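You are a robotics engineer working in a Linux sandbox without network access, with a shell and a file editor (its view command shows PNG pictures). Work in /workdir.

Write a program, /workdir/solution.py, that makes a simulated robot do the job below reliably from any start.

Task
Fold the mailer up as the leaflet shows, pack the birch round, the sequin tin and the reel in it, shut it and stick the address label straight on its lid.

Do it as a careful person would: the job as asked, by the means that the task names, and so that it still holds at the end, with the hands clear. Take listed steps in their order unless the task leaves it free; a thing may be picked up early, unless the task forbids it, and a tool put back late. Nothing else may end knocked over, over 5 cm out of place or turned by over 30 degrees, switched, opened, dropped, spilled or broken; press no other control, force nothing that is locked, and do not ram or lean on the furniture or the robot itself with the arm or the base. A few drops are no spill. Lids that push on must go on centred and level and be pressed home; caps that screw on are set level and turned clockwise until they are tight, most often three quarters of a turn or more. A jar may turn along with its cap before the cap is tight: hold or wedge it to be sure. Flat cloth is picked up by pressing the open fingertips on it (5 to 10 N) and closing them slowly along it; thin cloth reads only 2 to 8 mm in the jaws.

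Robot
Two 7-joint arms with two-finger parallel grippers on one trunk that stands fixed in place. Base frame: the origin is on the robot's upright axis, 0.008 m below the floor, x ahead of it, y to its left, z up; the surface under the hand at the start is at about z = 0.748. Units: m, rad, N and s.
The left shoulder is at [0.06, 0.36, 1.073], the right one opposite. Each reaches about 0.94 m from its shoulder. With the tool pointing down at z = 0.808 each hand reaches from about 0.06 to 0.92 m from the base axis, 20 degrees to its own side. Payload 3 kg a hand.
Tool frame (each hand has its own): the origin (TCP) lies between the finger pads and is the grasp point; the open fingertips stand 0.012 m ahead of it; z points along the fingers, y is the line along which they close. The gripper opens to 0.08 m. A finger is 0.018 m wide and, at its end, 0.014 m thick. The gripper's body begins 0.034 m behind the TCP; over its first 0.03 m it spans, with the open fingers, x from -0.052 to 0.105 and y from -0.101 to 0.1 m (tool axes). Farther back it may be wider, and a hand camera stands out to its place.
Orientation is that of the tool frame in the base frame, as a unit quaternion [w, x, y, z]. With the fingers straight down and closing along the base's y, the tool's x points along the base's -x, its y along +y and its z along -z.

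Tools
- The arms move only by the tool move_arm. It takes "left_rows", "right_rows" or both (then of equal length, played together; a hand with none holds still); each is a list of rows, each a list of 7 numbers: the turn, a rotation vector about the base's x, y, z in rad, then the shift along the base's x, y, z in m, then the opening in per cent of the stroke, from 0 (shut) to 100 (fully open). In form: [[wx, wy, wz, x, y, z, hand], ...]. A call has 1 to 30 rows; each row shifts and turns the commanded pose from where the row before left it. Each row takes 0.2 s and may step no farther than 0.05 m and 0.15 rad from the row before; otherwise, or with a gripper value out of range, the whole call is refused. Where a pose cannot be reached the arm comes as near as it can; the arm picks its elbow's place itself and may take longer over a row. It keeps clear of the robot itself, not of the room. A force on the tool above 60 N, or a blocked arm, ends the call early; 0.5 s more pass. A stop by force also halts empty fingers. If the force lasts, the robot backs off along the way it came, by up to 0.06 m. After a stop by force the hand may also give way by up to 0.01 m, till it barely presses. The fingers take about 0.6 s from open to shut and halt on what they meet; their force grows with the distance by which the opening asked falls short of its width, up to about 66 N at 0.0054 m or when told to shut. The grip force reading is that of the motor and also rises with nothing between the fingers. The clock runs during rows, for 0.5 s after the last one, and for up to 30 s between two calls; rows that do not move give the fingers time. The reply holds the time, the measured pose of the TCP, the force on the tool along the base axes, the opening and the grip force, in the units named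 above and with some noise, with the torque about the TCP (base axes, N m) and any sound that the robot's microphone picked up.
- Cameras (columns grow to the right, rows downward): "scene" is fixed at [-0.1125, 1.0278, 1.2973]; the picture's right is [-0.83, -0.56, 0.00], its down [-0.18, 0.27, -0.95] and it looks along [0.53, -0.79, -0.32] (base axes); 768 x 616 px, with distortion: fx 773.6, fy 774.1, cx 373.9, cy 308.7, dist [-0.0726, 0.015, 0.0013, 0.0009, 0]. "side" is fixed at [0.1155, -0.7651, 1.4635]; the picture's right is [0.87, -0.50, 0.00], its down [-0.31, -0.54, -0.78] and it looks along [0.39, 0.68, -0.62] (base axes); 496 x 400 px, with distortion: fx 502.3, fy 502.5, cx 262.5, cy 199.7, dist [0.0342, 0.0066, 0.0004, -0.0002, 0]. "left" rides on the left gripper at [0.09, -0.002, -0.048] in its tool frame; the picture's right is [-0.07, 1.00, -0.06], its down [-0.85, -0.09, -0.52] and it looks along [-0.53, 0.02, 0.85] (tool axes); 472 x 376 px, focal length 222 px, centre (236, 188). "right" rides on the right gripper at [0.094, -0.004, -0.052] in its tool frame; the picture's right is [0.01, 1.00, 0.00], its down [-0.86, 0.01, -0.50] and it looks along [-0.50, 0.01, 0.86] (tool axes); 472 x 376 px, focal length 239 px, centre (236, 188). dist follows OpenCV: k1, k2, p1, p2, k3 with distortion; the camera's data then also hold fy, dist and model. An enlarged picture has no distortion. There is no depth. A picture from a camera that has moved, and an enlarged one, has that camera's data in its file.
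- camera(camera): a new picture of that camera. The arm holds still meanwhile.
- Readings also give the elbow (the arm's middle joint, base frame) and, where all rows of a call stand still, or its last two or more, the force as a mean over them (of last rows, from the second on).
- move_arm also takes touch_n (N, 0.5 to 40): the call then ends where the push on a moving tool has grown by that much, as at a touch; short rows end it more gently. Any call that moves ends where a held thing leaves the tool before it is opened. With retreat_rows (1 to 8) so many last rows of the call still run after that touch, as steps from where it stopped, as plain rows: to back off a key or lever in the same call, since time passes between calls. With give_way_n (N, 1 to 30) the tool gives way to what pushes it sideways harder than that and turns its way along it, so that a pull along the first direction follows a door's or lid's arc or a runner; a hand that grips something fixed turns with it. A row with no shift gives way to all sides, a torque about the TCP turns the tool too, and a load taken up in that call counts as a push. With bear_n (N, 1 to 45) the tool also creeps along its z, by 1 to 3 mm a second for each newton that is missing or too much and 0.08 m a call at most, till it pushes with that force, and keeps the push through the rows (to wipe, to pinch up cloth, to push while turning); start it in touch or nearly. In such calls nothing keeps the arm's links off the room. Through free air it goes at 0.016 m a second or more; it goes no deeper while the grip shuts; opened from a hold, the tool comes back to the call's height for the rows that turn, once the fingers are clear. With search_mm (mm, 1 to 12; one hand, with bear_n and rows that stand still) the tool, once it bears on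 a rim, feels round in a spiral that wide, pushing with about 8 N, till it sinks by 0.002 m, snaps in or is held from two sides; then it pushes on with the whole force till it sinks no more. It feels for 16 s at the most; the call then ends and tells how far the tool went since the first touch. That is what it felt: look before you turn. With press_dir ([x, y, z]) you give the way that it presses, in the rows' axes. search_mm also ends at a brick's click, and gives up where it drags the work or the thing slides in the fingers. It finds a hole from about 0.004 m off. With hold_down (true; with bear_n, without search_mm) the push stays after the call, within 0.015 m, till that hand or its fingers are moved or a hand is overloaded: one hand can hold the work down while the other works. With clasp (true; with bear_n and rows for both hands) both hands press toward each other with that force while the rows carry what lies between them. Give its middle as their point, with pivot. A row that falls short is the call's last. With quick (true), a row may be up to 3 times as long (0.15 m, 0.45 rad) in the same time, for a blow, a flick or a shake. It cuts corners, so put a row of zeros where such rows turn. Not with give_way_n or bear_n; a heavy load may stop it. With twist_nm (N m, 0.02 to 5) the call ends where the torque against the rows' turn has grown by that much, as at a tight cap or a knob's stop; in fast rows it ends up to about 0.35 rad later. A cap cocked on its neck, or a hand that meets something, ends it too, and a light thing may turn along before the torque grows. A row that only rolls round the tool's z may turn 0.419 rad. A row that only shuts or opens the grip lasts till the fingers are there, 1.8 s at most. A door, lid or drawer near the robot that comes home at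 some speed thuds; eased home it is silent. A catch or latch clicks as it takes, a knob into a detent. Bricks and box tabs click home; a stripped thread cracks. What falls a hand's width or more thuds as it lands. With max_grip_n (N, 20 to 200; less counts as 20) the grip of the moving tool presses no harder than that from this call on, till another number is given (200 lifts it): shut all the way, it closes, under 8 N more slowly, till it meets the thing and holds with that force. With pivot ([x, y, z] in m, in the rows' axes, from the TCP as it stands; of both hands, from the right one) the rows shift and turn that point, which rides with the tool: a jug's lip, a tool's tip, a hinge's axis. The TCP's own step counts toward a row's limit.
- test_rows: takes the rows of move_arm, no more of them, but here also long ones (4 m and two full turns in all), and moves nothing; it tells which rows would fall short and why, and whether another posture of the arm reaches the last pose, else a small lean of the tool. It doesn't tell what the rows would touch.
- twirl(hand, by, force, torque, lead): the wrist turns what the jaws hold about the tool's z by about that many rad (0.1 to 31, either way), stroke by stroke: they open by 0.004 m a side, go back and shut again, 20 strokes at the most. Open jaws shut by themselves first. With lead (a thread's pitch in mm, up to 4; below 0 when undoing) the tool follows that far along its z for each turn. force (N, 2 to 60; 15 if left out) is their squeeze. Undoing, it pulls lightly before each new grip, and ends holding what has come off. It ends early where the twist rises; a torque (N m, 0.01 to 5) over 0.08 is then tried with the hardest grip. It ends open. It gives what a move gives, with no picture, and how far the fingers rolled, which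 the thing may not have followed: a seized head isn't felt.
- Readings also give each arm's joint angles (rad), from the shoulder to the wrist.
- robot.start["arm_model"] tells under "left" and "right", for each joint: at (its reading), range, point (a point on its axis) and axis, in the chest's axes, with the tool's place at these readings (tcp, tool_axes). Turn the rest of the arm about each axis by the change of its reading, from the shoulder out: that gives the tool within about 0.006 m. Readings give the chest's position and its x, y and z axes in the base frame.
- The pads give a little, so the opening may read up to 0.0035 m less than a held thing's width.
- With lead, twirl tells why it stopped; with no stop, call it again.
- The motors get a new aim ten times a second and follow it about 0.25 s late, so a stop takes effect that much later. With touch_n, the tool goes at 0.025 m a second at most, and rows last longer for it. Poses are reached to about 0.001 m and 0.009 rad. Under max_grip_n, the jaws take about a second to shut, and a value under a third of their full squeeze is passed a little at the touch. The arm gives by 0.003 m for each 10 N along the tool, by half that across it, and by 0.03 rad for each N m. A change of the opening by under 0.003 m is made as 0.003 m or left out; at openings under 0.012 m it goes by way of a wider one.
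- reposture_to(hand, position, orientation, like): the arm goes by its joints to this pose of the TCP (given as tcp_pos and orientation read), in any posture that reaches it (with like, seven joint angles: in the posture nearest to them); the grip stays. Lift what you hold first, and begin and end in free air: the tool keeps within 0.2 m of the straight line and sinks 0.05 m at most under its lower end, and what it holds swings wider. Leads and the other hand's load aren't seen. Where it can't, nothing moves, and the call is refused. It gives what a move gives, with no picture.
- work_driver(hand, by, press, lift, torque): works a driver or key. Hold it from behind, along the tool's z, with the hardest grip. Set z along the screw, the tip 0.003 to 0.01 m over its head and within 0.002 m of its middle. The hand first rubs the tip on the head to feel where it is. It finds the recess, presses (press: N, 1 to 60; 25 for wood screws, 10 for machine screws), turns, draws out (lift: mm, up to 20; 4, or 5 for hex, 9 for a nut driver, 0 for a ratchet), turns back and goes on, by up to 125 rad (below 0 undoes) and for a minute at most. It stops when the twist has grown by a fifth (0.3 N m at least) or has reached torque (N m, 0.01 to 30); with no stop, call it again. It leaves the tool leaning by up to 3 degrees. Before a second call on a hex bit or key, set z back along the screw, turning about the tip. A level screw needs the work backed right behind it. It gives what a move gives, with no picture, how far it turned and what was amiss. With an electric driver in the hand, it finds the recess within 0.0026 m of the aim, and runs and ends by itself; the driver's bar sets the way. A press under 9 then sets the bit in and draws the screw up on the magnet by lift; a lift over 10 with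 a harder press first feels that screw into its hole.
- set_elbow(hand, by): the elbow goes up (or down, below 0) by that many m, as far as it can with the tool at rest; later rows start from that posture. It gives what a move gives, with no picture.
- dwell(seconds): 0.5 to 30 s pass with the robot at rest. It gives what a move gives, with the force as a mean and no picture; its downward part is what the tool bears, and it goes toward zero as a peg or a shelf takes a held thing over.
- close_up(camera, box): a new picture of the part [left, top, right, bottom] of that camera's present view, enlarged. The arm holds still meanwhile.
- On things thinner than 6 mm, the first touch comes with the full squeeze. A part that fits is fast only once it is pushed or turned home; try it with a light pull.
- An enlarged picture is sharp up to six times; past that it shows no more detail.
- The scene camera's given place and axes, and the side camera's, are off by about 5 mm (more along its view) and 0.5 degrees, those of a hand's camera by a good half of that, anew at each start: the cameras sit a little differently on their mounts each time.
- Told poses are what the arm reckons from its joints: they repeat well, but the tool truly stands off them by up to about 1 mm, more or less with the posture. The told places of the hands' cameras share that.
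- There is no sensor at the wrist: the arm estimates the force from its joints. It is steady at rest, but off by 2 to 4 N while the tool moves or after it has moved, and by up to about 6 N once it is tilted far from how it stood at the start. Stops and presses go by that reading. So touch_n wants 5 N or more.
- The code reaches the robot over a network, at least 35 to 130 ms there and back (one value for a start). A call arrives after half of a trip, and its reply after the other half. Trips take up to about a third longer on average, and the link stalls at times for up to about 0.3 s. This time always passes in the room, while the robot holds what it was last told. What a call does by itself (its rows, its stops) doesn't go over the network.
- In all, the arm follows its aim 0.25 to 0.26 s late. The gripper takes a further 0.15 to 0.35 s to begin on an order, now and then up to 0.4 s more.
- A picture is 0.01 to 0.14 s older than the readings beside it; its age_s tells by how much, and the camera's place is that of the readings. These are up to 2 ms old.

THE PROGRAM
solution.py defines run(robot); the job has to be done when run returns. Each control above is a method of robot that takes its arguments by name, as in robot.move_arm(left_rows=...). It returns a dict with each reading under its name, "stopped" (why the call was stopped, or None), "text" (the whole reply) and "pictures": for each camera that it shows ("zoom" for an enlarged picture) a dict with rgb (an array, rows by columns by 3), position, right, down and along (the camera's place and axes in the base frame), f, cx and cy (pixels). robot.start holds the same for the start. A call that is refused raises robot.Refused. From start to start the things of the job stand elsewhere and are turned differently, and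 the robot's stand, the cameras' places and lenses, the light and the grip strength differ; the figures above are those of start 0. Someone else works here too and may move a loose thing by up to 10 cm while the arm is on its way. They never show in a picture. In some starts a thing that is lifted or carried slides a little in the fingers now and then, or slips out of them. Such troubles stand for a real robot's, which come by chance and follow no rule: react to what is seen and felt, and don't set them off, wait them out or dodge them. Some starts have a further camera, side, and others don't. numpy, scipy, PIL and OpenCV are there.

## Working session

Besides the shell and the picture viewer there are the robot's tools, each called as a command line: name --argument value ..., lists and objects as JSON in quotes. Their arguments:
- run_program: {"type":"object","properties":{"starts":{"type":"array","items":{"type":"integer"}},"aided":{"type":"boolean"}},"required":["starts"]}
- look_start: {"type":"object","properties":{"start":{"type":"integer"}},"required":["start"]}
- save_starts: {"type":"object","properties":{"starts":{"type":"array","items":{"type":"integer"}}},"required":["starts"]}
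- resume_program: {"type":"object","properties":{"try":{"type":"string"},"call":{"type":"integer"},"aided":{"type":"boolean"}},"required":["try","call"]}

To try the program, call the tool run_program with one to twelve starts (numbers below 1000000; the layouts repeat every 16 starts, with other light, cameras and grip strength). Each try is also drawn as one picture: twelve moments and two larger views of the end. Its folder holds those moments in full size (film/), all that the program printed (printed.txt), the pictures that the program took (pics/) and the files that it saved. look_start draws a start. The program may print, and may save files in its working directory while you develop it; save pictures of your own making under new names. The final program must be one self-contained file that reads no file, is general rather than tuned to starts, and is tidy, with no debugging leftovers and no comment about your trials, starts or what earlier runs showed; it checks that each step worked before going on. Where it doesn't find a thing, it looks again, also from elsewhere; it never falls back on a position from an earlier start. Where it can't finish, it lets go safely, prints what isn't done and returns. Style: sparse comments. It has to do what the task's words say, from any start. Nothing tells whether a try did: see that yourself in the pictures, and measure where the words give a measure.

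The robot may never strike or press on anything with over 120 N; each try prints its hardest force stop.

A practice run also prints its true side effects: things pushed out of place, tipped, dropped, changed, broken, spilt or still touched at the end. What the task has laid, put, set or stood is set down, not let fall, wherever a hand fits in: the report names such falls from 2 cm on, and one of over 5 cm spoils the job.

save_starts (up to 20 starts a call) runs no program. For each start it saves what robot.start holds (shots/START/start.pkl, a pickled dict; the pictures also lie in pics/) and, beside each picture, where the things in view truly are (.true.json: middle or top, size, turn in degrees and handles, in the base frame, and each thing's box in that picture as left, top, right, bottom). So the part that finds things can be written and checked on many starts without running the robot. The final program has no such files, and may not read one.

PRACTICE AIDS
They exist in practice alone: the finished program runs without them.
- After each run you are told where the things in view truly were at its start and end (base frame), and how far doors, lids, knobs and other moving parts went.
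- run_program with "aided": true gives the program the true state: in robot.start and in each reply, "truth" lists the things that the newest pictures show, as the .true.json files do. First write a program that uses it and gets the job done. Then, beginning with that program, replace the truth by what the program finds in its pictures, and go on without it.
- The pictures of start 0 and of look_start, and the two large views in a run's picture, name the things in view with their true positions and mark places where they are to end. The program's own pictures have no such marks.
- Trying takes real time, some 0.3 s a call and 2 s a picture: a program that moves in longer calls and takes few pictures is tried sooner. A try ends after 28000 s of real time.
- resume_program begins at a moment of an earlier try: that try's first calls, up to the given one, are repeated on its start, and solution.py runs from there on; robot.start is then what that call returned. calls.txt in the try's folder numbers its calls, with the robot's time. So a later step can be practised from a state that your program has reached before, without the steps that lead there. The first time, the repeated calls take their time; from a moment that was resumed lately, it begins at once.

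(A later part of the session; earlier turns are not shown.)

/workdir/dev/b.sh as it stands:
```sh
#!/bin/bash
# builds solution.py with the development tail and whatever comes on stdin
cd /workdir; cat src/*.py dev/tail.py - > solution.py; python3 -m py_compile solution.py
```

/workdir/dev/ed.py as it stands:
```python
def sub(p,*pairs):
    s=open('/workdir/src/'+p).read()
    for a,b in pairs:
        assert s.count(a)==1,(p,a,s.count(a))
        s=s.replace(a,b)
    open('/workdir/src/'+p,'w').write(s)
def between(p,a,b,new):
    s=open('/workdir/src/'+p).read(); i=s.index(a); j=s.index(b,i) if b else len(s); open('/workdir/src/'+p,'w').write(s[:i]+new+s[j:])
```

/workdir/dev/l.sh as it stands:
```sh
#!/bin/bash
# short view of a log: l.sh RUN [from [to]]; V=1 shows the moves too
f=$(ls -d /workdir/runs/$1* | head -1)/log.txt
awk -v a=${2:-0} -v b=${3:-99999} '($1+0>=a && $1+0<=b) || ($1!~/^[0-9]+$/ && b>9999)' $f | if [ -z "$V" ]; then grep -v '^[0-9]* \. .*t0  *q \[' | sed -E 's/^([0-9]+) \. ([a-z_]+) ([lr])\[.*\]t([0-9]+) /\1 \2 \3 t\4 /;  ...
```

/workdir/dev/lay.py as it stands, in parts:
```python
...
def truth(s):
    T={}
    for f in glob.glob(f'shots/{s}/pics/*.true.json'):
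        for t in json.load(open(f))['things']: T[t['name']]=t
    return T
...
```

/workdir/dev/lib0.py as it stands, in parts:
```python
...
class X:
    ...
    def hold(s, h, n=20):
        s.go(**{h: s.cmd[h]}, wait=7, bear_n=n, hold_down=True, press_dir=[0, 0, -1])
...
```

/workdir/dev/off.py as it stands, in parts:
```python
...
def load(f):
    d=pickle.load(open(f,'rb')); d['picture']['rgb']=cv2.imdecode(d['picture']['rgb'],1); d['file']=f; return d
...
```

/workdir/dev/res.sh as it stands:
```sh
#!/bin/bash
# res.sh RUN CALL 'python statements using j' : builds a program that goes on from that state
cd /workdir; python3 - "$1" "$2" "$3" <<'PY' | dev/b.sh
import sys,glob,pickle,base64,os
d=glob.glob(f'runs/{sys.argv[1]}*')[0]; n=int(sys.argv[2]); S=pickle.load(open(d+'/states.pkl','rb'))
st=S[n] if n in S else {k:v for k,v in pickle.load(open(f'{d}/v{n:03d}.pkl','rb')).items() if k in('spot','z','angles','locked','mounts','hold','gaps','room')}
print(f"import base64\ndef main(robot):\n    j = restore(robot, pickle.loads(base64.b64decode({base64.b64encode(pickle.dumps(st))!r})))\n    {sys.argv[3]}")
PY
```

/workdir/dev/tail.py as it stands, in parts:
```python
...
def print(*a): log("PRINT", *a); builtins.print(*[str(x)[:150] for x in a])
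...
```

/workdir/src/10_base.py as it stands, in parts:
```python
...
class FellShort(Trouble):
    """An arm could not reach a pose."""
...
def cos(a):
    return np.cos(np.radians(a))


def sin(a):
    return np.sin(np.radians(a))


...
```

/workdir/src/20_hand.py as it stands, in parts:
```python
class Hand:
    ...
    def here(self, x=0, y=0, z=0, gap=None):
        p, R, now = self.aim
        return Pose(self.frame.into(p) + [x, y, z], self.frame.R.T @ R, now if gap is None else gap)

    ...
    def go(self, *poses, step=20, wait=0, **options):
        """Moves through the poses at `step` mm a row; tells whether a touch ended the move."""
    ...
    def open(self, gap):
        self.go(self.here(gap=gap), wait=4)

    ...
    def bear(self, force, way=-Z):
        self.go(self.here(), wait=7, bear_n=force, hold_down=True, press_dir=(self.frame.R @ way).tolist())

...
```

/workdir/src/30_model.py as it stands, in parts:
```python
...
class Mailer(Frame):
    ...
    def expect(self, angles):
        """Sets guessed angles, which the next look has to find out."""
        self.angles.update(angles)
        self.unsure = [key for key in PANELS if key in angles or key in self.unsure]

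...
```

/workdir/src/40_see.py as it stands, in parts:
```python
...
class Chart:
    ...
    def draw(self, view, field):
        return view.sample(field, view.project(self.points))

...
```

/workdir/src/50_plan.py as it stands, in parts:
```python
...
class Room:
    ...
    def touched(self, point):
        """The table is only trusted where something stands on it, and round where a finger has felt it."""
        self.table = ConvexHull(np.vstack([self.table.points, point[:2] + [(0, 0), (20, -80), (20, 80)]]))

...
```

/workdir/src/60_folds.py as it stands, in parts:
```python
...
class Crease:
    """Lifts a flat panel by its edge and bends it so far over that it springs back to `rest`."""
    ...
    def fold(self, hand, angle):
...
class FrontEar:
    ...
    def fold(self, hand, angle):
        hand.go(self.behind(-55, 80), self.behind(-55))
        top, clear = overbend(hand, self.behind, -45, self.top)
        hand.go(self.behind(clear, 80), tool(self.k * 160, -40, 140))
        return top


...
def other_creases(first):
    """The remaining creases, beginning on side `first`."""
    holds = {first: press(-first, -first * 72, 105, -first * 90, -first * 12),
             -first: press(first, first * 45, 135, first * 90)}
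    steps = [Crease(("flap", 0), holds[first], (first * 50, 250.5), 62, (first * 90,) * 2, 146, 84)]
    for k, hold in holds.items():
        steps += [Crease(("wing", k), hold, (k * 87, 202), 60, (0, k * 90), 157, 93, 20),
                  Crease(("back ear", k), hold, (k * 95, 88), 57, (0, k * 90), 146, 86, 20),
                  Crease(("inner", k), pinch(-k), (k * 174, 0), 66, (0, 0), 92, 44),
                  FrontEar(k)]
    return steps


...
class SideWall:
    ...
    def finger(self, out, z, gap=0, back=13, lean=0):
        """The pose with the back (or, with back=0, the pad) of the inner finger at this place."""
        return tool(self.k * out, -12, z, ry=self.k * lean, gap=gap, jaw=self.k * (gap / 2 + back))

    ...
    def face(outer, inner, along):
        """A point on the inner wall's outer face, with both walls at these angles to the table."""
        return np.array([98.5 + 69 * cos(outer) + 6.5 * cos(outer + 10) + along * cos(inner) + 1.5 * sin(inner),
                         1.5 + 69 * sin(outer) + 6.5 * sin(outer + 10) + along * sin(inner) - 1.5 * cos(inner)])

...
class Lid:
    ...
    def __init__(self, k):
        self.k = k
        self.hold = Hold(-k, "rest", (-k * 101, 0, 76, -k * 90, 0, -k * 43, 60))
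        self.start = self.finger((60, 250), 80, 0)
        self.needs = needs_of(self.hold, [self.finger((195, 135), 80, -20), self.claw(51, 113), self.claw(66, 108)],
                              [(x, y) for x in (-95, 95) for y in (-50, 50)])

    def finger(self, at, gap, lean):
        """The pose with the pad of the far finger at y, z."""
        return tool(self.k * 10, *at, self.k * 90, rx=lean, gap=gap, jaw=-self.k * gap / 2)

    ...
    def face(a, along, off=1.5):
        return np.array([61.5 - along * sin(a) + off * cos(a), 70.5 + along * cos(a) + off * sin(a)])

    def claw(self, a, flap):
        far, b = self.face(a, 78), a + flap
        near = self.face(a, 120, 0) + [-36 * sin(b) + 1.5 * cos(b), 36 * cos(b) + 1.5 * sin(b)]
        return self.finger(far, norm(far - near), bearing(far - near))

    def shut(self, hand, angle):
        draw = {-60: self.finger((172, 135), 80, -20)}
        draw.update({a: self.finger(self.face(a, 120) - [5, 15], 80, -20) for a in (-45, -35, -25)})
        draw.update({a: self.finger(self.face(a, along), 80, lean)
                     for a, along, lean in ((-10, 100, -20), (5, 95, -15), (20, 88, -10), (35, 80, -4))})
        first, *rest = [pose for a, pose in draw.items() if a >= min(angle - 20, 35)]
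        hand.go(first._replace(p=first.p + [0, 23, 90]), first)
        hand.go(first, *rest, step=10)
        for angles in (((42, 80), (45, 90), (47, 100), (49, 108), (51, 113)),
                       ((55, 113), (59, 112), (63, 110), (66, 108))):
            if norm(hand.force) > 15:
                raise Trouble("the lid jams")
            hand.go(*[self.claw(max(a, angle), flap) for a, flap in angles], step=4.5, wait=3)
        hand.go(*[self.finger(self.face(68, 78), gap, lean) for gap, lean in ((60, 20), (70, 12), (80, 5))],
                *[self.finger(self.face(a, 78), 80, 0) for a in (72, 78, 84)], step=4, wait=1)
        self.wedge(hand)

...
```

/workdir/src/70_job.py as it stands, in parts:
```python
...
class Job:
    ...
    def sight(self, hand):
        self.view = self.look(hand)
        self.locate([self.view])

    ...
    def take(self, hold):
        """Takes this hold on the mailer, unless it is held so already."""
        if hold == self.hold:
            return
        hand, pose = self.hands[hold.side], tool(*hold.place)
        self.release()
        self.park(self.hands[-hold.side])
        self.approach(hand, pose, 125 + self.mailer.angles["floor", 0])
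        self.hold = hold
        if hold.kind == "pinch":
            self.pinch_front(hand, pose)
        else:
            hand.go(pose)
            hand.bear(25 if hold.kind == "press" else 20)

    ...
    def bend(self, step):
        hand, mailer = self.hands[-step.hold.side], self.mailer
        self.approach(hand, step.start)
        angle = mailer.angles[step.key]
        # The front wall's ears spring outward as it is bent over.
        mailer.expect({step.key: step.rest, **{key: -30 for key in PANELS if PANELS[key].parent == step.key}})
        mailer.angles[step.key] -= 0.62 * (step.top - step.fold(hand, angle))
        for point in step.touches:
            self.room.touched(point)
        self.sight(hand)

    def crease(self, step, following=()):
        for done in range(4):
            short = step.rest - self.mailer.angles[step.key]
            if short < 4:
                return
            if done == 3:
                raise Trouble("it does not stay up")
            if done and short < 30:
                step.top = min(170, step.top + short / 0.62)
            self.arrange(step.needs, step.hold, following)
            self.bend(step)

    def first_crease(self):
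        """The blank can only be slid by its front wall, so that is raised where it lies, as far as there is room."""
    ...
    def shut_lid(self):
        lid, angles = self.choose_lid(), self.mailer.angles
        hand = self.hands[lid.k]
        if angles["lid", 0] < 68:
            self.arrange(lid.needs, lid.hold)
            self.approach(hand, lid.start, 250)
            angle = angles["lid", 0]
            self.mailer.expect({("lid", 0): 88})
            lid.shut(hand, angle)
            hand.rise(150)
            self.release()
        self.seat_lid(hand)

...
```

```bash
cd /workdir; V=1 dev/l.sh 080_start102 | awk '/== shutting/{f=1} f' | grep -v "travel\|reposture" | head -62 | cut -c1-130; for s in 101 111; do dev/l.sh 080_start$s | grep " lid \| plate" | tail -4; done
```

```text
415 == shutting the lid cpu 77
415 spot [580. -40. -55.] 0.52 
415 spot [530.7 -103.2 -94.6] 0.19 stay
415 spot [530.7 -103.2 -94.6] 0.19 stay
416 . rise l[0.2 13.7 239.4] F[2 -1 0] w80.1 M[530 -102 -95]t0
419 fit 0.90 err [0.5 -1.5 0.3] 
420 . approach l[-101.2 -0. 129.3] F[1 1 3] w59.3 M[530 -102 -95]t0
421 . take l[-100.9 0.3 77.1] F[1 0 3] w59.3 M[530 -102 -95]t0
422 . bear l[-101.3 1.2 70.1] F[-2 -1 20] w59.3 M[531 -103 -95]t0
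424 fit 0.82 err [0.2 -0.7 0.3] 
425 . approach r[10.5 20.1 250.4] F[1 0 0] w80.1 M[531 -103 -95]t0 BW=89
426 . shut r[9.1 134.8 148.8] F[-2 0 1] w80.1 M[531 -103 -95]t0
427 . shut r[9.5 -24. 140.7] F[0 2 2] w80.1 M[530 -103 -95]t0 L=32
428 . shut r[9.8 -21. 117.2] F[0 0 4] w46.3 M[525 -106 -98]t0 L=45 TF=122
429 . shut r[10.1 -31.5 94.9] F[1 2 5] w47.1 M[525 -106 -98]t0 L=62
430 . shut r[9. -56.5 81.6] F[-1 -1 3] w79.8 M[518 -108 -102]t0 L=80 TF=98
431 . wedge r[9.5 -56.2 69.4] F[0 0 4] w79.8 M[518 -108 -102]t0 L=91 TF=88
432 . wedge r[9.7 -59.2 69. ] F[2 4 8] w80.1 M[516 -109 -103]t0
433 . rise r[9.6 -61. 146.5] F[-1 1 2] w79.8 M[514 -112 -102]t0 L=66 TF=104
434 . rise l[-100.8 -0.6 138. ] F[1 0 1] w59.3 M[514 -112 -102]t0
436 . rise r[9.5 -61.3 150.4] F[0 1 0] w79.8 M[514 -112 -102]t0
438 fit 0.15 err [10.2 0.3 6.3] L:82/66 TF:85/104
438 fit 0.58 err [-1.4 1.2 0.1] L:88/66 TF:85/104
438 fit 0.87 err [-1.2 1.1 0.2] TF:85/104
438 lid 70.0 65.8
441 . close r[-45.6 -20.1 100.3] F[1 1 2] w0.0 M[517 -113 -103]t0
442 . wedge r[-46.3 -19.7 69.1] F[0 0 3] w0.0 M[521 -114 -104]t0 L=91 TF=88
443 . wedge r[-46. -24.3 68.6] F[-1 2 8] w0.0 M[517 -113 -104]t0
444 . rise r[-45.5 -25.7 146.8] F[0 0 2] w0.0 M[515 -113 -104]t0 L=74 TF=101
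446 fit 0.79 err [1. 0.6 0.4] TF:85/101
446 lid 77.0 74.4
449 . close r[-45.3 -19.7 100.3] F[0 1 2] w0.0 M[515 -113 -104]t0
450 . wedge r[-46.3 -19.5 69.2] F[0 1 2] w0.0 M[519 -112 -104]t0 L=91 TF=88
451 . wedge r[-45.3 -23.7 69. ] F[-1 2 7] w0.0 M[515 -112 -104]t0
452 . rise r[-45.6 -24.8 147.2] F[-1 1 0] w0.0 M[514 -112 -104]t0 L=75 TF=101
454 fit 0.81 err [0.4 0.7 0.1] TF:85/101
454 lid 78.0 75.2
457 . close r[-45.2 -20. 100.2] F[-1 1 0] w0.0 M[514 -112 -104]t0
458 . wedge r[-45.8 -19.4 69.3] F[-1 0 4] w0.0 M[517 -111 -104]t0 L=91 TF=88
459 . wedge r[-45.4 -24.6 69. ] F[0 1 9] w0.0 M[513 -110 -104]t0
460 . rise r[-45.2 -24.7 147.3] F[0 0 1] w0.0 M[512 -111 -104]t0 L=75 TF=101
462 fit 0.84 err [0.6 0.9 -0.3] TF:85/101
462 lid 78.0 75.4
465 . close r[-45.4 -19.7 100.1] F[0 0 2] w0.0 M[512 -111 -104]t0
466 . wedge r[-46.1 -19.7 69.3] F[0 0 3] w0.0 M[515 -110 -105]t0 L=91 TF=88
467 . wedge r[-46.2 -24. 69. ] F[1 1 7] w0.0 M[511 -108 -105]t0
467 PRINT shutting the lid: the lid does not stay shut
470 . loosen r[-45.4 -24.7 69.5] F[1 0 2] w15.1 M[517 -110 -106]t0
471 . rise r[-45.3 -24.8 239.9] F[-1 1 2] w15.1 M[516 -110 -106]t0 L=75 TF=101
479 fit 0.91 err [0.3 -0. -0.1] TF:94/101
479 spot [580. -40. -55.] 0.52 
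479 spot [530. -80. -95.] 0.05 
481 fit 0.85 err [0.8 0.2 -0.2] TF:94/101
481 lid 78.0 75.4
484 . close r[-45.4 -19.9 100.4] F[-1 1 1] w0.0 M[516 -110 -106]t0
485 . wedge r[-46.8 -19.2 69.2] F[-1 0 1] w0.0 M[520 -110 -107]t0 L=91 TF=88
486 . wedge r[-46. -23.9 68.9] F[0 1 6] w0.0 M[516 -109 -107]t0
487 . rise r[-45.5 -25.3 147.2] F[-1 0 1] w0.0 M[514 -109 -107]t0 L=76 TF=101
489 fit 0.78 err [0.9 0.8 0.5] TF:94/101
489 lid 78.0 75.6
492 . close r[-45.4 -19.7 100.4] F[0 0 0] w0.0 M[514 -109 -107]t0
493 . wedge r[-45.7 -19.9 69.2] F[-1 1 2] w0.0 M[517 -109 -107]t0 L=91 TF=88
438 plate (76, 114, 75) [-0.9 0.6 0.2] [76.7 114.3 75. ]
444 plate (76, 114, 75) None None
494 lid 92.0 91.2
497 plate (76, 114, 72) [-0.2 0.2 0.9] [76.9 114.9 71. ]
402 plate (76, 114, 75) [0.1 -0.2 -0.3] [76.6 114. 75. ]
408 plate (76, 114, 75) [26. 4.6 -90.1] [75.1 114.5 75.1]
458 lid 91.0 91.1
461 plate (76, 114, 72) [1.1 -0. -0.1] [75.9 112.1 71.4]
```

```bash
cd /workdir; for s in 101 111; do V=1 dev/l.sh 080_start$s | awk '/== shutting/{f=1} f' | grep -E "bear|shut|wedge|L=|BW=" | cut -c1-130; done; python3 - <<'E'
import json
for s in (101,102,111):
    T=json.load(open(f'/workdir/runs/080_start{s}/truth.json'))
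    print([T['mailer '+n]['now'] for n in ('lid','tuck flap','back wall','front wall','left lid wing','right lid wing')])
print(T['mailer lid'])
E
ls start0/pics
```

```text
404 == shutting the lid cpu 72
414 . bear r[100.2 0.4 70.3] F[-3 -1 18] w60.0 M[532 107 -85]t0
418 . shut l[-9.9 133.5 148.2] F[2 0 0] w80.0 M[532 107 -85]t0
419 . shut l[-10.1 -23.9 140. ] F[0 1 1] w80.0 M[532 107 -85]t0 L=34
420 . shut l[-10.2 -21.7 116.8] F[1 -1 2] w44.4 M[532 107 -85]t0 L=50 TF=112
421 . shut l[-10.7 -31.2 93.9] F[0 2 2] w49.0 M[531 107 -85]t0 L=64 TF=109
422 . shut l[-10.4 -56.6 80.4] F[-1 1 0] w79.8 M[525 109 -81]t0 L=82 TF=97
423 . wedge l[-10.4 -57.1 69.7] F[-1 -1 2] w79.5 M[525 109 -81]t0 L=91 TF=89
424 . wedge l[-10.3 -59.1 69.1] F[-1 4 5] w80.0 M[524 110 -80]t0
457 . leave l[10.1 41.4 77.6] F[3 -1 1] w0.0 M[525 109 -80]t0 L=87 TF=92
461 . bear l[9.3 10.5 76.2] F[2 -1 13] w0.0 M[525 110 -80]t0 L=91 TF=88
464 . leave l[10.1 69.7 150.5] F[2 -1 0] w0.0 M[524 110 -80]t0 L=81 TF=98
471 . press_label r[19.7 44.1 73.2] F[-2 0 2] w27.5 M[524 110 -80]t0 L=88 TF=91
473 . press_label r[20. 43.5 114.1] F[0 1 1] w27.5 M[524 110 -80]t0 L=81 TF=98
474 . press_label r[20.1 1.7 79.7] F[-1 0 1] w27.5 M[525 110 -80]t0 L=83
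475 . press_label r[20.2 1.2 70.8] F[-2 1 2] w27.5 M[525 110 -80]t0 L=91 TF=88
477 . press_label r[20.3 1.4 114.4] F[-1 1 1] w27.5 M[525 110 -80]t0 L=81 TF=98
478 . press_label r[20. -27.8 80. ] F[-3 -2 2] w27.5 M[526 111 -80]t0 L=85 TF=94
479 . press_label r[20.2 -28.4 69.5] F[-2 -1 4] w27.5 M[526 111 -80]t0 L=91 TF=88
481 . press_label r[20.6 -28.4 114.9] F[-2 1 -1] w27.5 M[526 111 -80]t0 L=81 TF=98
482 . press_label r[19.8 -44.2 79.8] F[-1 -1 -2] w27.5 M[527 111 -80]t0 L=86 TF=94
483 . press_label r[19.6 -44.4 69. ] F[-1 -2 2] w27.5 M[527 111 -80]t0 L=91 TF=88
485 . press_label r[20.1 -44.4 114.4] F[-1 0 0] w27.5 M[527 111 -80]t0 L=80 TF=98
490 . wedge r[-45.8 -18.9 69.2] F[-1 -2 2] w0.0 M[529 112 -80]t0 L=91 TF=88
491 . wedge r[-45.3 -23.4 68.9] F[0 2 6] w0.0 M[525 112 -80]t0
371 == shutting the lid cpu 75
379 . bear r[102.4 1.2 67.6] F[3 -2 19] w59.8 M[501 11 -85]t0
383 . shut l[-10.5 134.3 148.6] F[-3 -1 2] w79.7 M[501 11 -85]t0
384 . shut l[-10.4 -23.3 139.9] F[-1 1 2] w79.7 M[501 11 -85]t0 L=34
385 . shut l[-11. -20. 116.7] F[-2 0 1] w45.4 M[501 11 -85]t0 L=49 TF=117
386 . shut l[-10.7 -31.4 93.9] F[-1 -2 4] w48.5 M[501 11 -85]t0 L=64 TF=111
387 . shut l[-10.6 -56. 81. ] F[-2 0 5] w79.7 M[501 11 -85]t0 L=82 TF=98
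388 . wedge l[-10.6 -57. 69.3] F[-3 -2 4] w79.7 M[501 11 -85]t0 L=91 TF=88
389 . wedge l[-10.1 -58.4 69.1] F[-3 4 7] w79.9 M[501 11 -85]t0
425 . bear l[9.9 10.2 76.1] F[0 -1 13] w0.0 M[500 12 -85]t0
428 . leave l[10. 69.9 150.7] F[0 -1 0] w0.0 M[499 12 -85]t0 L=81 TF=97
435 . press_label r[19.4 44.1 73.2] F[1 1 0] w29.3 M[499 13 -85]t0 L=88 TF=91
439 . press_label r[19.5 0.9 71.2] F[0 0 0] w29.3 M[499 13 -85]t0 L=91 TF=88
441 . press_label r[20.6 1.3 114.9] F[0 0 -1] w29.3 M[499 13 -85]t0 L=82 TF=97
442 . press_label r[21.1 -28. 79.6] F[0 0 0] w29.3 M[500 14 -85]t0 L=86 TF=94
443 . press_label r[20.9 -28.3 69.6] F[-1 -1 -1] w29.3 M[500 14 -85]t0 L=91 TF=88
445 . press_label r[19.6 -28.6 115. ] F[-1 1 -2] w29.3 M[500 14 -85]t0 L=82 TF=97
446 . press_label r[19.3 -44.8 79.5] F[-1 -1 0] w29.3 M[501 14 -85]t0 L=86 TF=94
447 . press_label r[19.3 -44.9 69.1] F[0 1 1] w29.3 M[501 14 -85]t0 L=91 TF=88
449 . press_label r[19.8 -44.2 114.6] F[0 0 -2] w29.3 M[501 14 -85]t0 L=82 TF=97
454 . wedge r[-45.3 -19.5 69.3] F[0 0 0] w0.0 M[501 14 -85]t0 L=92 TF=88
455 . wedge r[-45.1 -23.2 69.2] F[3 2 5] w0.0 M[499 14 -84]t0
[91.2, 88.5, 91.0, 89.3, 93.0, 92.7]
[75.5, 100.9, 90.9, 89.4, 89.6, 92.4]
[91.1, 88.5, 91.0, 89.3, 92.3, 92.7]
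{'name': 'mailer lid', 'centre': [0.499, 0.014, 0.803], 'moves': 'turns', 'axis': [0.1, -1.0, 0.0], 'pivot': [0.558, 0.02, 0.806], 'now': 91.1, 'shut_open': [90.0, 0.0]}
000_left.json
000_left.png
000_right.json
000_right.png
000_scene.json
000_scene.png
000_side.json
000_side.png
```

```bash
cd /workdir; n=$(grep "PRINT creasing the front ear" runs/080_start102/log.txt | cut -d' ' -f1); dev/l.sh 080_start102 $((n-32)) $((n+22)) | grep -v "spot\|way" | cut -c1-130
```

```text
124 fold r ROW=6 RWT=13 RIW=76
127 overbend r ROW=0 RWT=-0 RIW=49
128 fold r RIW=45
129 fit 0.82 err [-0.6 -1. 0.1] 
129 == creasing the front ear cpu 23
131 fit 0.89 err [-0.5 -1.6 0.1] 
134 overbend r RFE=114 right hand out of reach, approached as far as the arm can: row 17 (row 17: the arm would meet the other arm
136 overbend r RFE=66
138 fit 0.89 err [0.1 -0.9 0.2] 
140 fit 0.85 err [-0.2 -0.9 -0. ] 
143 overbend r RFE=110 right hand out of reach, approached as far as the arm can: row 16 (row 16: the arm would meet the other arm
145 overbend r RFE=66
147 fit 0.85 err [0.1 -0.6 0.1] 
149 fit 0.89 err [-0.2 -0.6 -0.1] 
152 overbend r RFE=117 right hand out of reach, approached as far as the arm can: row 17 (row 17: the arm would meet the other arm
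154 overbend r RFE=69
156 fit 0.92 err [0.2 -0.5 0. ] 
156 PRINT creasing the front ear: it does not stay up
172 fit 0.96 err [0.6 -0.2 0. ] 
175 fit 0.89 err [0.3 -0.4 -0.1] 
```

```bash
cd /workdir; V=1 Q=1 dev/l.sh 080_start102 108 182 | grep -E "close l|slide l|overbend r.*RFE=1| spot" | sed -E 's/right hand out.*arm; //' | cut -c1-170; for s in 101 111; do  V=1 Q=1 dev/l.sh 080_start$s | grep -E "overbend .*FE=1" | sed -E 's/hand out.*arm; //' | cut -c1-170; done;  cat runs/07[16]*/log.txt | grep -E "overbend .*out of reach" | sed -E 's/hand out of reach.*\(row [0-9]+://' | cut -c1-150
```

```text
115 . close l[-60.1 -61.5 38. ] F[0 0 2] w2.9 M[492 -28 -110]t0 q [0.5 0.4 0.1 2.4 0.3 0.3 -1.5]
129 spot [491.4 -29. -109.9] 0.16 stay
134 . overbend r[93.5 -16.1 42.2] F[1 0 2] w0.0 M[492 -28 -110]t0 RFE=114 short by 0.008 m and 0.0 rad) q [-2.2 -0.3 2.8 2.5 0.4 0.3 0.7]
138 spot [492.1 -28.9 -109.8] 0.16 stay
143 . overbend r[98.3 -16. 42.1] F[2 1 1] w0.0 M[492 -28 -110]t0 RFE=110 short by 0.007 m and 0.0 rad) q [-2.1 -0.3 2.8 2.5 0.4 0.3 0.7]
147 spot [492.1 -28.6 -109.9] 0.16 stay
152 . overbend r[91.7 -16.1 42.5] F[-1 1 1] w0.0 M[492 -28 -110]t0 RFE=117 short by 0.008 m and 0.0 rad) q [-2.2 -0.3 2.8 2.5 0.3 0.3 0.7]
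172 spot [492.6 -28.2 -110. ] 0.16 stay
178 . close l[-61.5 -62. 38.2] F[0 1 0] w2.9 M[491 -28 -110]t0 q [0.4 0.4 0.2 2.4 0.2 0.3 -1.5]
153 . overbend l[-68.4 -25.7 41.9] F[0 0 0] w0.0 M[492 71 -90]t0 LFE=147 q [0.2 0.3 0.2 2.5 -0.2 0.3 0.7]
223 . overbend r[68.1 -25. 42.1] F[-1 0 0] w0.0 M[472 139 -85]t0 RFE=148 q [0.3 0.6 0.5 2.1 -0.5 0.6 1.1]
134 . overbend l[-68.7 -24.8 42. ] F[0 0 1] w0.0 M[431 30 -85]t0 LFE=145 q [-0.1 0.4 0.6 2.6 -0.8 0.3 1.3]
202 . overbend r[68.1 -24.9 42.4] F[1 0 0] w0.0 M[432 30 -85]t0 RFE=147 q [0.5 0.4 0.2 2.5 -0.3 0.3 0.8]
```

```bash
cd /workdir; dev/res.sh 080_start102 131 '
    h = j.hands[1]; e = FrontEar(1)
    for by in (0.05, -0.01, -0.01):
        h.reply = robot.set_elbow(hand="right", by=by); log(h.reading("joint angles"), h.reading("elbow")*1000, [l for l in h.reply["text"].split("\n") if ":" not in l or "elbow" in l][:2])
        with suppress(FellShort): h.go(*map(e.behind, (120,130,140,147)), step=12); break
'
```

```text
(no output)
```

resume_program --try "080_start102" --call 134 --aided true

```text
start 102: the program ran to its end; ended at 329 s after 6 calls; force stops 0; side effects: post box front is still touched; post box right front ear is still touched; picture: runs/081_start102/film.png
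truly, at the start (base frame, m): mailer middle [0.595, -0.121, 0.747], turned -104.0 degrees; birch round middle [0.786, 0.267, 0.763], turned -108.0 degrees; mailer inside top [0.599, -0.122, 0.749], turned -104.0 degrees; sequin tin middle [0.804, 0.346, 0.763], turned 124.0 degrees; reel middle [0.776, 0.152, 0.763], turned -89.0 degrees; address label middle [0.594, -0.47, 0.821], turned -65.0 degrees; mailer right back ear middle [0.657, -0.263, 0.747], turned to 0.0 degrees (shut 90.0, open 0.0); mailer right outer wall middle [0.563, -0.25, 0.747], turned to 0.0 degrees (shut 90.0, open 0.0); mailer back wall middle [0.688, -0.145, 0.747], turned to -0.0 degrees (shut 90.0, open 0.0); mailer right wall top middle [0.553, -0.287, 0.747], turned to 0.0 degrees (shut 90.0, open 0.0); mailer left front ear middle [0.533, 0.021, 0.747], turned to -0.0 degrees (shut 90.0, open 0.0); mailer left inner wall middle [0.646, 0.08, 0.747], turned to 0.0 degrees (shut 90.0, open 0.0); mailer right lid wing middle [0.753, -0.278, 0.747], turned to 0.0 degrees (shut 90.0, open 0.0); mailer right inner wall middle [0.544, -0.323, 0.747], turned to 0.0 degrees (shut 90.0, open 0.0); mailer left wall top middle [0.637, 0.044, 0.747], turned to 0.0 degrees (shut 90.0, open 0.0); mailer lid middle [0.78, -0.168, 0.747], turned to -0.0 degrees (shut 90.0, open 0.0)
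truly, at the end (base frame, m): mailer middle [0.492, -0.028, 0.747], turned -110.0 degrees; birch round middle [0.786, 0.267, 0.763], turned -108.0 degrees; mailer inside top [0.495, -0.029, 0.749], turned -110.0 degrees; sequin tin middle [0.804, 0.346, 0.763], turned 124.0 degrees; reel middle [0.776, 0.152, 0.763], turned -89.0 degrees; address label middle [0.594, -0.47, 0.821], turned -65.0 degrees; mailer right front ear middle [0.429, -0.094, 0.781], turned to 113.7 degrees (shut 90.0, open 0.0); mailer left front ear middle [0.464, 0.11, 0.78], turned to -26.4 degrees (shut 90.0, open 0.0); mailer front wall middle [0.434, -0.006, 0.782], turned to 89.9 degrees (shut 90.0, open 0.0); mailer right outer wall middle [0.446, -0.152, 0.748], turned to 0.6 degrees (shut 90.0, open 0.0); mailer right wall top middle [0.432, -0.188, 0.748], turned to 1.3 degrees (shut 90.0, open 0.0); mailer left outer wall middle [0.538, 0.097, 0.747], turned to 0.0 degrees (shut 90.0, open 0.0); mailer right inner wall middle [0.423, -0.213, 0.773], turned to 44.8 degrees (shut 90.0, open 0.0); mailer right back ear middle [0.547, -0.152, 0.775], turned to 85.0 degrees (shut 90.0, open 0.0); mailer left wall top middle [0.551, 0.133, 0.747], turned to -0.0 degrees (shut 90.0, open 0.0); mailer back wall middle [0.582, -0.061, 0.747], turned to -0.0 degrees (shut 90.0, open 0.0)
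truly, parts that move: mailer right back ear turns from 90 (shut) to 0 (open) degrees: 0 at the start, 0 to 143.9 on the way, 85 at the end; mailer right outer wall turns from 90 (shut) to 0 (open) degrees: 0 at the start, 0 to 6.3 on the way, 0.6 at the end; mailer back wall turns from 90 (shut) to 0 (open) degrees: -0 at the start, -0 to 0.1 on the way, -0 at the end; mailer right wall top turns from 90 (shut) to 0 (open) degrees: 0 at the start, -0.1 to 12.6 on the way, 1.3 at the end; mailer left front ear turns from 90 (shut) to 0 (open) degrees: -0 at the start, -50.4 to -0 on the way, -26.4 at the end; mailer left inner wall turns from 90 (shut) to 0 (open) degrees: 0 at the start, 0 to 0 on the way, -0 at the end; mailer right lid wing turns from 90 (shut) to 0 (open) degrees: 0 at the start, 0 to 156.1 on the way, 92.7 at the end; mailer right inner wall turns from 90 (shut) to 0 (open) degrees: 0 at the start, 0 to 79.9 on the way, 44.8 at the end
```

```bash
cd /workdir; V=1 Q=1 dev/l.sh 081_start102 | cut -c1-260
```

```text
1 [-2.2 -0.3 2.8 2.5 0.4 0.3 0.7] [182. -226.9 1344.9] ['left_elbow: [0.227, 0.2519, 1.3319]', 'right_elbow: [0.182, -0.2269, 1.3449]']
2 . main r[94.1 -15.7 42.2] F[0 0 2] w0.0 M[492 -28 -110]t0 FW=90 LFE=-26 RFE=114 RBE=85 RIW=45 right hand out of reach, approached as far as the arm can: row 1 (row 1: the arm would meet the other arm; short by 0.005 m and 0.0 rad) q [-2.2 -0.3 2.8 2.5 0.4 0.
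3 [-2.2 -0.3 2.8 2.5 0.4 0.3 0.7] [182. -226.9 1344.9] ['left_elbow: [0.227, 0.2519, 1.3319]', 'right_elbow: [0.182, -0.2269, 1.3449]']
4 . main r[94.1 -15.7 42.3] F[0 1 1] w0.0 M[492 -28 -110]t0 right hand out of reach, approached as far as the arm can: row 1 (row 1: the arm would meet the other arm; short by 0.005 m and 0.0 rad) q [-2.2 -0.3 2.8 2.5 0.4 0.3 0.7]
5 [-2.2 -0.3 2.8 2.5 0.4 0.3 0.7] [182. -226.9 1344.9] ['left_elbow: [0.227, 0.2519, 1.3319]', 'right_elbow: [0.182, -0.2269, 1.3449]']
6 . main r[94.1 -15.7 42.2] F[1 0 2] w0.0 M[492 -28 -110]t0 right hand out of reach, approached as far as the arm can: row 1 (row 1: the arm would meet the other arm; short by 0.005 m and 0.0 rad) q [-2.2 -0.3 2.8 2.5 0.4 0.3 0.7]
6 end cpu 1
```

```bash
cd /workdir; cp -r src /tmp/src_080; python3 - <<'E'
exec(open('dev/ed.py').read())
sub('60_folds.py',("(first * 90,) * 2, 146, 84)]","(first * 90,) * 2, 111, 63)]"),
("""    steps = [Crease(("flap", 0)""","""    # The flap is left springy: pressing on the front wall, it keeps the lid shut.
    steps = [Crease(("flap", 0)"""),
("(-k * 101, 0, 76, -k * 90, 0, -k * 43, 60))","(-k * 101, -2, 76, -k * 90, 0, -k * 43, 72))"),
("""    def claw(self, a, flap):
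        far, b = self.face(a, 78), a + flap
        near = self.face(a, 120, 0) + [-36 * sin(b) + 1.5 * cos(b), 36 * cos(b) + 1.5 * sin(b)]
""","""    def claw(self, a, flap):
        far, b, down = self.face(a, 78), a + flap, np.interp(flap, (65, 105), (50, 36))
        near = self.face(a, 120, 0) + [-down * sin(b) + 1.5 * cos(b), down * cos(b) + 1.5 * sin(b)]
"""),
("""        draw.update({a: self.finger(self.face(a, along), 80, lean)
                     for a, along, lean in ((-10, 100, -20), (5, 95, -15), (20, 88, -10), (35, 80, -4))})
""","""        draw.update({a: self.finger(self.face(a, 99), 80, -20) for a in (-10, 5, 20, 35)})
"""),
("""        hand.go(first, *rest, step=10)
        for angles in (((42, 80), (45, 90), (47, 100), (49, 108), (51, 113)),""",
"""        hand.go(first, *rest, self.finger(self.face(42, 86), 80, -18), step=10)
        for angles in (((44, 65), (45, 78), (46, 90), (47, 100), (49, 108), (51, 113)),"""),
("""        hand.go(*[self.finger(self.face(68, 78), gap, lean) for gap, lean in ((60, 20), (70, 12), (80, 5))],
""","""        hand.go(hand.here(gap=56), wait=2)
        hand.go(*[self.finger(self.face(68, 78), gap, lean) for gap, lean in ((60, 20), (70, 12), (80, 5))],
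"""))
sub('70_job.py',("""hand.bear(25 if hold.kind == "press" else 20)""","""hand.bear(25 if hold.kind == "press" else 30)"""),
("""        mailer.angles[step.key] -= 0.62 * (step.top - step.fold(hand, angle))
        for point in step.touches:
            self.room.touched(point)
        self.sight(hand)
""","""        missing = step.top - step.fold(hand, angle)
        mailer.angles[step.key] -= 0.62 * missing
        for point in step.touches:
            self.room.touched(point)
        self.sight(hand)
        return missing
"""),
("""            self.bend(step)

    def first_crease""","""            if self.bend(step) > 15 and self.mailer.angles[step.key] <= step.rest - 4:
                raise FellShort("the arm cannot bend it far enough")

    def first_crease"""),
("""            self.mailer.expect({("lid", 0): 88})
            lid.shut(hand, angle)
""","""            self.mailer.expect({("lid", 0): 88, ("flap", 0): 90})
            lid.shut(hand, angle)
"""))
E
dev/b.sh </dev/null
```

```text
(no output)
```

run_program --starts '[102,99,110]' --aided true

```text
start 102: the program ran to its end; ended at 1212 s after 547 calls; force stops 0; side effects: none; picture: runs/082_start102/film.png
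truly, at the start (base frame, m): mailer middle [0.595, -0.121, 0.747], turned -104.0 degrees; birch round middle [0.786, 0.267, 0.763], turned -108.0 degrees; mailer inside top [0.599, -0.122, 0.749], turned -104.0 degrees; sequin tin middle [0.804, 0.346, 0.763], turned 124.0 degrees; reel middle [0.776, 0.152, 0.763], turned -89.0 degrees; address label middle [0.594, -0.47, 0.821], turned -65.0 degrees; mailer right back ear middle [0.657, -0.263, 0.747], turned to 0.0 degrees (shut 90.0, open 0.0); mailer right outer wall middle [0.563, -0.25, 0.747], turned to 0.0 degrees (shut 90.0, open 0.0); mailer back wall middle [0.688, -0.145, 0.747], turned to -0.0 degrees (shut 90.0, open 0.0); mailer right wall top middle [0.553, -0.287, 0.747], turned to 0.0 degrees (shut 90.0, open 0.0); mailer left front ear middle [0.533, 0.021, 0.747], turned to -0.0 degrees (shut 90.0, open 0.0); mailer left inner wall middle [0.646, 0.08, 0.747], turned to 0.0 degrees (shut 90.0, open 0.0); mailer right lid wing middle [0.753, -0.278, 0.747], turned to 0.0 degrees (shut 90.0, open 0.0); mailer right inner wall middle [0.544, -0.323, 0.747], turned to 0.0 degrees (shut 90.0, open 0.0); mailer left wall top middle [0.637, 0.044, 0.747], turned to 0.0 degrees (shut 90.0, open 0.0); mailer lid middle [0.78, -0.168, 0.747], turned to -0.0 degrees (shut 90.0, open 0.0)
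truly, at the end (base frame, m): mailer middle [0.478, -0.101, 0.747], turned -109.0 degrees; birch round middle [0.473, -0.052, 0.757], turned -78.0 degrees; mailer inside top [0.482, -0.102, 0.749], turned -109.0 degrees; sequin tin middle [0.454, -0.145, 0.757], turned 117.0 degrees; reel middle [0.497, -0.108, 0.757], turned -100.0 degrees; address label middle [0.494, -0.139, 0.817], turned -112.0 degrees; label feeder middle [0.618, -0.459, 0.783], turned -65.0 degrees; mailer right wall top middle [0.447, -0.191, 0.816], turned to 88.2 degrees (shut 90.0, open 0.0); mailer left wall top middle [0.509, -0.01, 0.816], turned to 88.8 degrees (shut 90.0, open 0.0); mailer left front ear middle [0.477, 0.001, 0.781], turned to 89.5 degrees (shut 90.0, open 0.0); mailer right outer wall middle [0.446, -0.194, 0.782], turned to 89.6 degrees (shut 90.0, open 0.0); mailer right back ear middle [0.479, -0.201, 0.78], turned to 89.6 degrees (shut 90.0, open 0.0); mailer right lid wing middle [0.451, -0.184, 0.788], turned to 89.2 degrees (shut 90.0, open 0.0); mailer right inner wall middle [0.449, -0.187, 0.783], turned to 91.2 degrees (shut 90.0, open 0.0); mailer left outer wall middle [0.51, -0.007, 0.782], turned to 89.6 degrees (shut 90.0, open 0.0); mailer right front ear middle [0.415, -0.179, 0.781], turned to 89.5 degrees (shut 90.0, open 0.0)
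truly, parts that move: mailer right back ear turns from 90 (shut) to 0 (open) degrees: 0 at the start, 0 to 144.9 on the way, 89.6 at the end; mailer right outer wall turns from 90 (shut) to 0 (open) degrees: 0 at the start, 0 to 90.4 on the way, 89.6 at the end; mailer back wall turns from 90 (shut) to 0 (open) degrees: -0 at the start, -0.2 to 91.9 on the way, 90.8 at the end; mailer right wall top turns from 90 (shut) to 0 (open) degrees: 0 at the start, -0.1 to 88.3 on the way, 88.2 at the end; mailer left front ear turns from 90 (shut) to 0 (open) degrees: -0 at the start, -51.8 to 145.6 on the way, 89.5 at the end; mailer left inner wall turns from 90 (shut) to 0 (open) degrees: 0 at the start, 0 to 122.8 on the way, 90.6 at the end; mailer right lid wing turns from 90 (shut) to 0 (open) degrees: 0 at the start, 0 to 156.3 on the way, 89.2 at the end; mailer right inner wall turns from 90 (shut) to 0 (open) degrees: 0 at the start, 0 to 128.5 on the way, 91.2 at the end
creasing the front ear: the arm cannot bend it far enough
packing the birch round: it is no longer where it was
laying the label: it found no way there; nothing moved

start 99: the program ran to its end; ended at 1138 s after 499 calls; force stops 0; side effects: none; picture: runs/082_start99/film.png
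truly, at the start (base frame, m): mailer middle [0.418, 0.022, 0.743], turned -72.0 degrees; birch round middle [0.579, 0.367, 0.759], turned -135.0 degrees; mailer inside top [0.422, 0.024, 0.745], turned -72.0 degrees; sequin tin middle [0.49, 0.406, 0.759], turned 164.0 degrees; reel middle [0.414, 0.447, 0.758], turned -114.0 degrees; address label middle [0.517, -0.366, 0.817], turned -85.0 degrees; goods board middle [0.508, 0.391, 0.746], turned 68.0 degrees; mailer right back ear middle [0.546, -0.065, 0.743], turned to 0.0 degrees (shut 90.0, open 0.0); mailer right outer wall middle [0.459, -0.104, 0.743], turned to 0.0 degrees (shut 90.0, open 0.0); mailer back wall middle [0.509, 0.052, 0.743], turned to -0.0 degrees (shut 90.0, open 0.0); mailer right wall top middle [0.471, -0.14, 0.743], turned to 0.0 degrees (shut 90.0, open 0.0); mailer right inner wall middle [0.482, -0.175, 0.743], turned to 0.0 degrees (shut 90.0, open 0.0); mailer right front ear middle [0.366, -0.123, 0.743], turned to -0.0 degrees (shut 90.0, open 0.0); mailer right lid wing middle [0.634, -0.026, 0.743], turned to 0.0 degrees (shut 90.0, open 0.0); mailer front wall middle [0.327, -0.007, 0.743], turned to 0.0 degrees (shut 90.0, open 0.0); mailer lid middle [0.599, 0.081, 0.743], turned to -0.0 degrees (shut 90.0, open 0.0)
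truly, at the end (base frame, m): mailer middle [0.462, 0.072, 0.743], turned -89.0 degrees; birch round middle [0.441, 0.113, 0.753], turned -133.0 degrees; mailer inside top [0.466, 0.072, 0.745], turned -89.0 degrees; sequin tin middle [0.439, 0.024, 0.753], turned 165.0 degrees; reel middle [0.476, 0.069, 0.752], turned -114.0 degrees; address label middle [0.463, 0.052, 0.812], turned -89.0 degrees; goods board middle [0.508, 0.392, 0.746], turned 68.0 degrees; label feeder middle [0.543, -0.364, 0.779], turned -85.0 degrees; mailer left wall top middle [0.46, 0.167, 0.813], turned to 87.9 degrees (shut 90.0, open 0.0); mailer right wall top middle [0.463, -0.023, 0.813], turned to 87.7 degrees (shut 90.0, open 0.0); mailer left front ear middle [0.426, 0.166, 0.777], turned to 89.5 degrees (shut 90.0, open 0.0); mailer left outer wall middle [0.46, 0.17, 0.778], turned to 89.6 degrees (shut 90.0, open 0.0); mailer right front ear middle [0.428, -0.024, 0.777], turned to 89.5 degrees (shut 90.0, open 0.0); mailer right outer wall middle [0.463, -0.027, 0.778], turned to 89.6 degrees (shut 90.0, open 0.0); mailer left inner wall middle [0.46, 0.163, 0.779], turned to 91.5 degrees (shut 90.0, open 0.0); mailer left lid wing middle [0.461, 0.157, 0.784], turned to 93.2 degrees (shut 90.0, open 0.0)
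truly, parts that move: mailer right back ear turns from 90 (shut) to 0 (open) degrees: 0 at the start, 0 to 143.7 on the way, 89.6 at the end; mailer right outer wall turns from 90 (shut) to 0 (open) degrees: 0 at the start, -0.1 to 90.5 on the way, 89.6 at the end; mailer back wall turns from 90 (shut) to 0 (open) degrees: -0 at the start, -0 to 91.3 on the way, 91.1 at the end; mailer right wall top turns from 90 (shut) to 0 (open) degrees: 0 at the start, 0 to 89.8 on the way, 87.7 at the end; mailer right inner wall turns from 90 (shut) to 0 (open) degrees: 0 at the start, 0 to 135 on the way, 91.7 at the end; mailer right front ear turns from 90 (shut) to 0 (open) degrees: -0 at the start, -57 to 145.6 on the way, 89.5 at the end; mailer right lid wing turns from 90 (shut) to 0 (open) degrees: 0 at the start, 0 to 155.5 on the way, 92.2 at the end; mailer front wall turns from 90 (shut) to 0 (open) degrees: 0 at the start, 0 to 154.6 on the way, 89.2 at the end
shutting the lid: stopped in row 12 (left hand): the held thing left the tool; the commanded pose is now the measured one

start 110: the program ran to its end; ended at 1163 s after 503 calls; force stops 0; side effects: none; picture: runs/082_start110/film.png
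truly, at the start (base frame, m): mailer middle [0.52, 0.005, 0.734], turned -56.0 degrees; birch round middle [0.54, 0.375, 0.749], turned -55.0 degrees; mailer inside top [0.523, 0.007, 0.735], turned -56.0 degrees; sequin tin middle [0.596, 0.394, 0.749], turned 178.0 degrees; reel middle [0.451, 0.314, 0.749], turned 38.0 degrees; address label middle [0.511, -0.431, 0.807], turned -84.0 degrees; mailer right inner wall middle [0.635, -0.168, 0.734], turned to 0.0 degrees (shut 90.0, open 0.0); mailer right wall top middle [0.615, -0.137, 0.734], turned to 0.0 degrees (shut 90.0, open 0.0); mailer right outer wall middle [0.594, -0.106, 0.734], turned to 0.0 degrees (shut 90.0, open 0.0); goods board middle [0.537, 0.356, 0.737], turned -49.0 degrees; mailer left back ear middle [0.53, 0.159, 0.734], turned to 0.0 degrees (shut 90.0, open 0.0); mailer right front ear middle [0.509, -0.15, 0.734], turned to -0.0 degrees (shut 90.0, open 0.0); mailer right back ear middle [0.666, -0.044, 0.734], turned to 0.0 degrees (shut 90.0, open 0.0); mailer left inner wall middle [0.404, 0.178, 0.734], turned to 0.0 degrees (shut 90.0, open 0.0); mailer left wall top middle [0.424, 0.147, 0.734], turned to 0.0 degrees (shut 90.0, open 0.0); mailer left lid wing middle [0.615, 0.205, 0.734], turned to 0.0 degrees (shut 90.0, open 0.0)
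truly, at the end (base frame, m): mailer middle [0.491, -0.019, 0.734], turned -90.0 degrees; birch round middle [0.472, 0.024, 0.743], turned -55.0 degrees; mailer inside top [0.495, -0.019, 0.735], turned -90.0 degrees; sequin tin middle [0.469, -0.064, 0.743], turned 178.0 degrees; reel middle [0.507, -0.022, 0.743], turned 38.0 degrees; address label middle [0.49, -0.038, 0.802], turned -90.0 degrees; label feeder middle [0.536, -0.428, 0.77], turned -84.0 degrees; goods board middle [0.537, 0.356, 0.737], turned -49.0 degrees; mailer left wall top middle [0.491, 0.076, 0.803], turned to 87.7 degrees (shut 90.0, open 0.0); mailer right wall top middle [0.491, -0.114, 0.803], turned to 88.4 degrees (shut 90.0, open 0.0); mailer left front ear middle [0.457, 0.076, 0.767], turned to 89.5 degrees (shut 90.0, open 0.0); mailer right front ear middle [0.457, -0.114, 0.767], turned to 89.5 degrees (shut 90.0, open 0.0); mailer left outer wall middle [0.491, 0.08, 0.769], turned to 89.6 degrees (shut 90.0, open 0.0); mailer right outer wall middle [0.491, -0.117, 0.769], turned to 89.6 degrees (shut 90.0, open 0.0); mailer left inner wall middle [0.491, 0.073, 0.769], turned to 91.7 degrees (shut 90.0, open 0.0); mailer left lid wing middle [0.492, 0.067, 0.775], turned to 92.3 degrees (shut 90.0, open 0.0)
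truly, parts that move: mailer right inner wall turns from 90 (shut) to 0 (open) degrees: 0 at the start, 0 to 137.1 on the way, 91 at the end; mailer right wall top turns from 90 (shut) to 0 (open) degrees: 0 at the start, -0.1 to 88.8 on the way, 88.4 at the end; mailer right outer wall turns from 90 (shut) to 0 (open) degrees: 0 at the start, 0 to 90.5 on the way, 89.6 at the end; mailer left back ear turns from 90 (shut) to 0 (open) degrees: 0 at the start, 0 to 144.3 on the way, 89.6 at the end; mailer right front ear turns from 90 (shut) to 0 (open) degrees: -0 at the start, -55.3 to 145.6 on the way, 89.5 at the end; mailer right back ear turns from 90 (shut) to 0 (open) degrees: 0 at the start, 0 to 144.3 on the way, 89.6 at the end; mailer left inner wall turns from 90 (shut) to 0 (open) degrees: 0 at the start, 0 to 134 on the way, 91.7 at the end; mailer left wall top turns from 90 (shut) to 0 (open) degrees: 0 at the start, -0.1 to 89.6 on the way, 87.7 at the end
creasing the front ear: it found no way there; nothing moved
```

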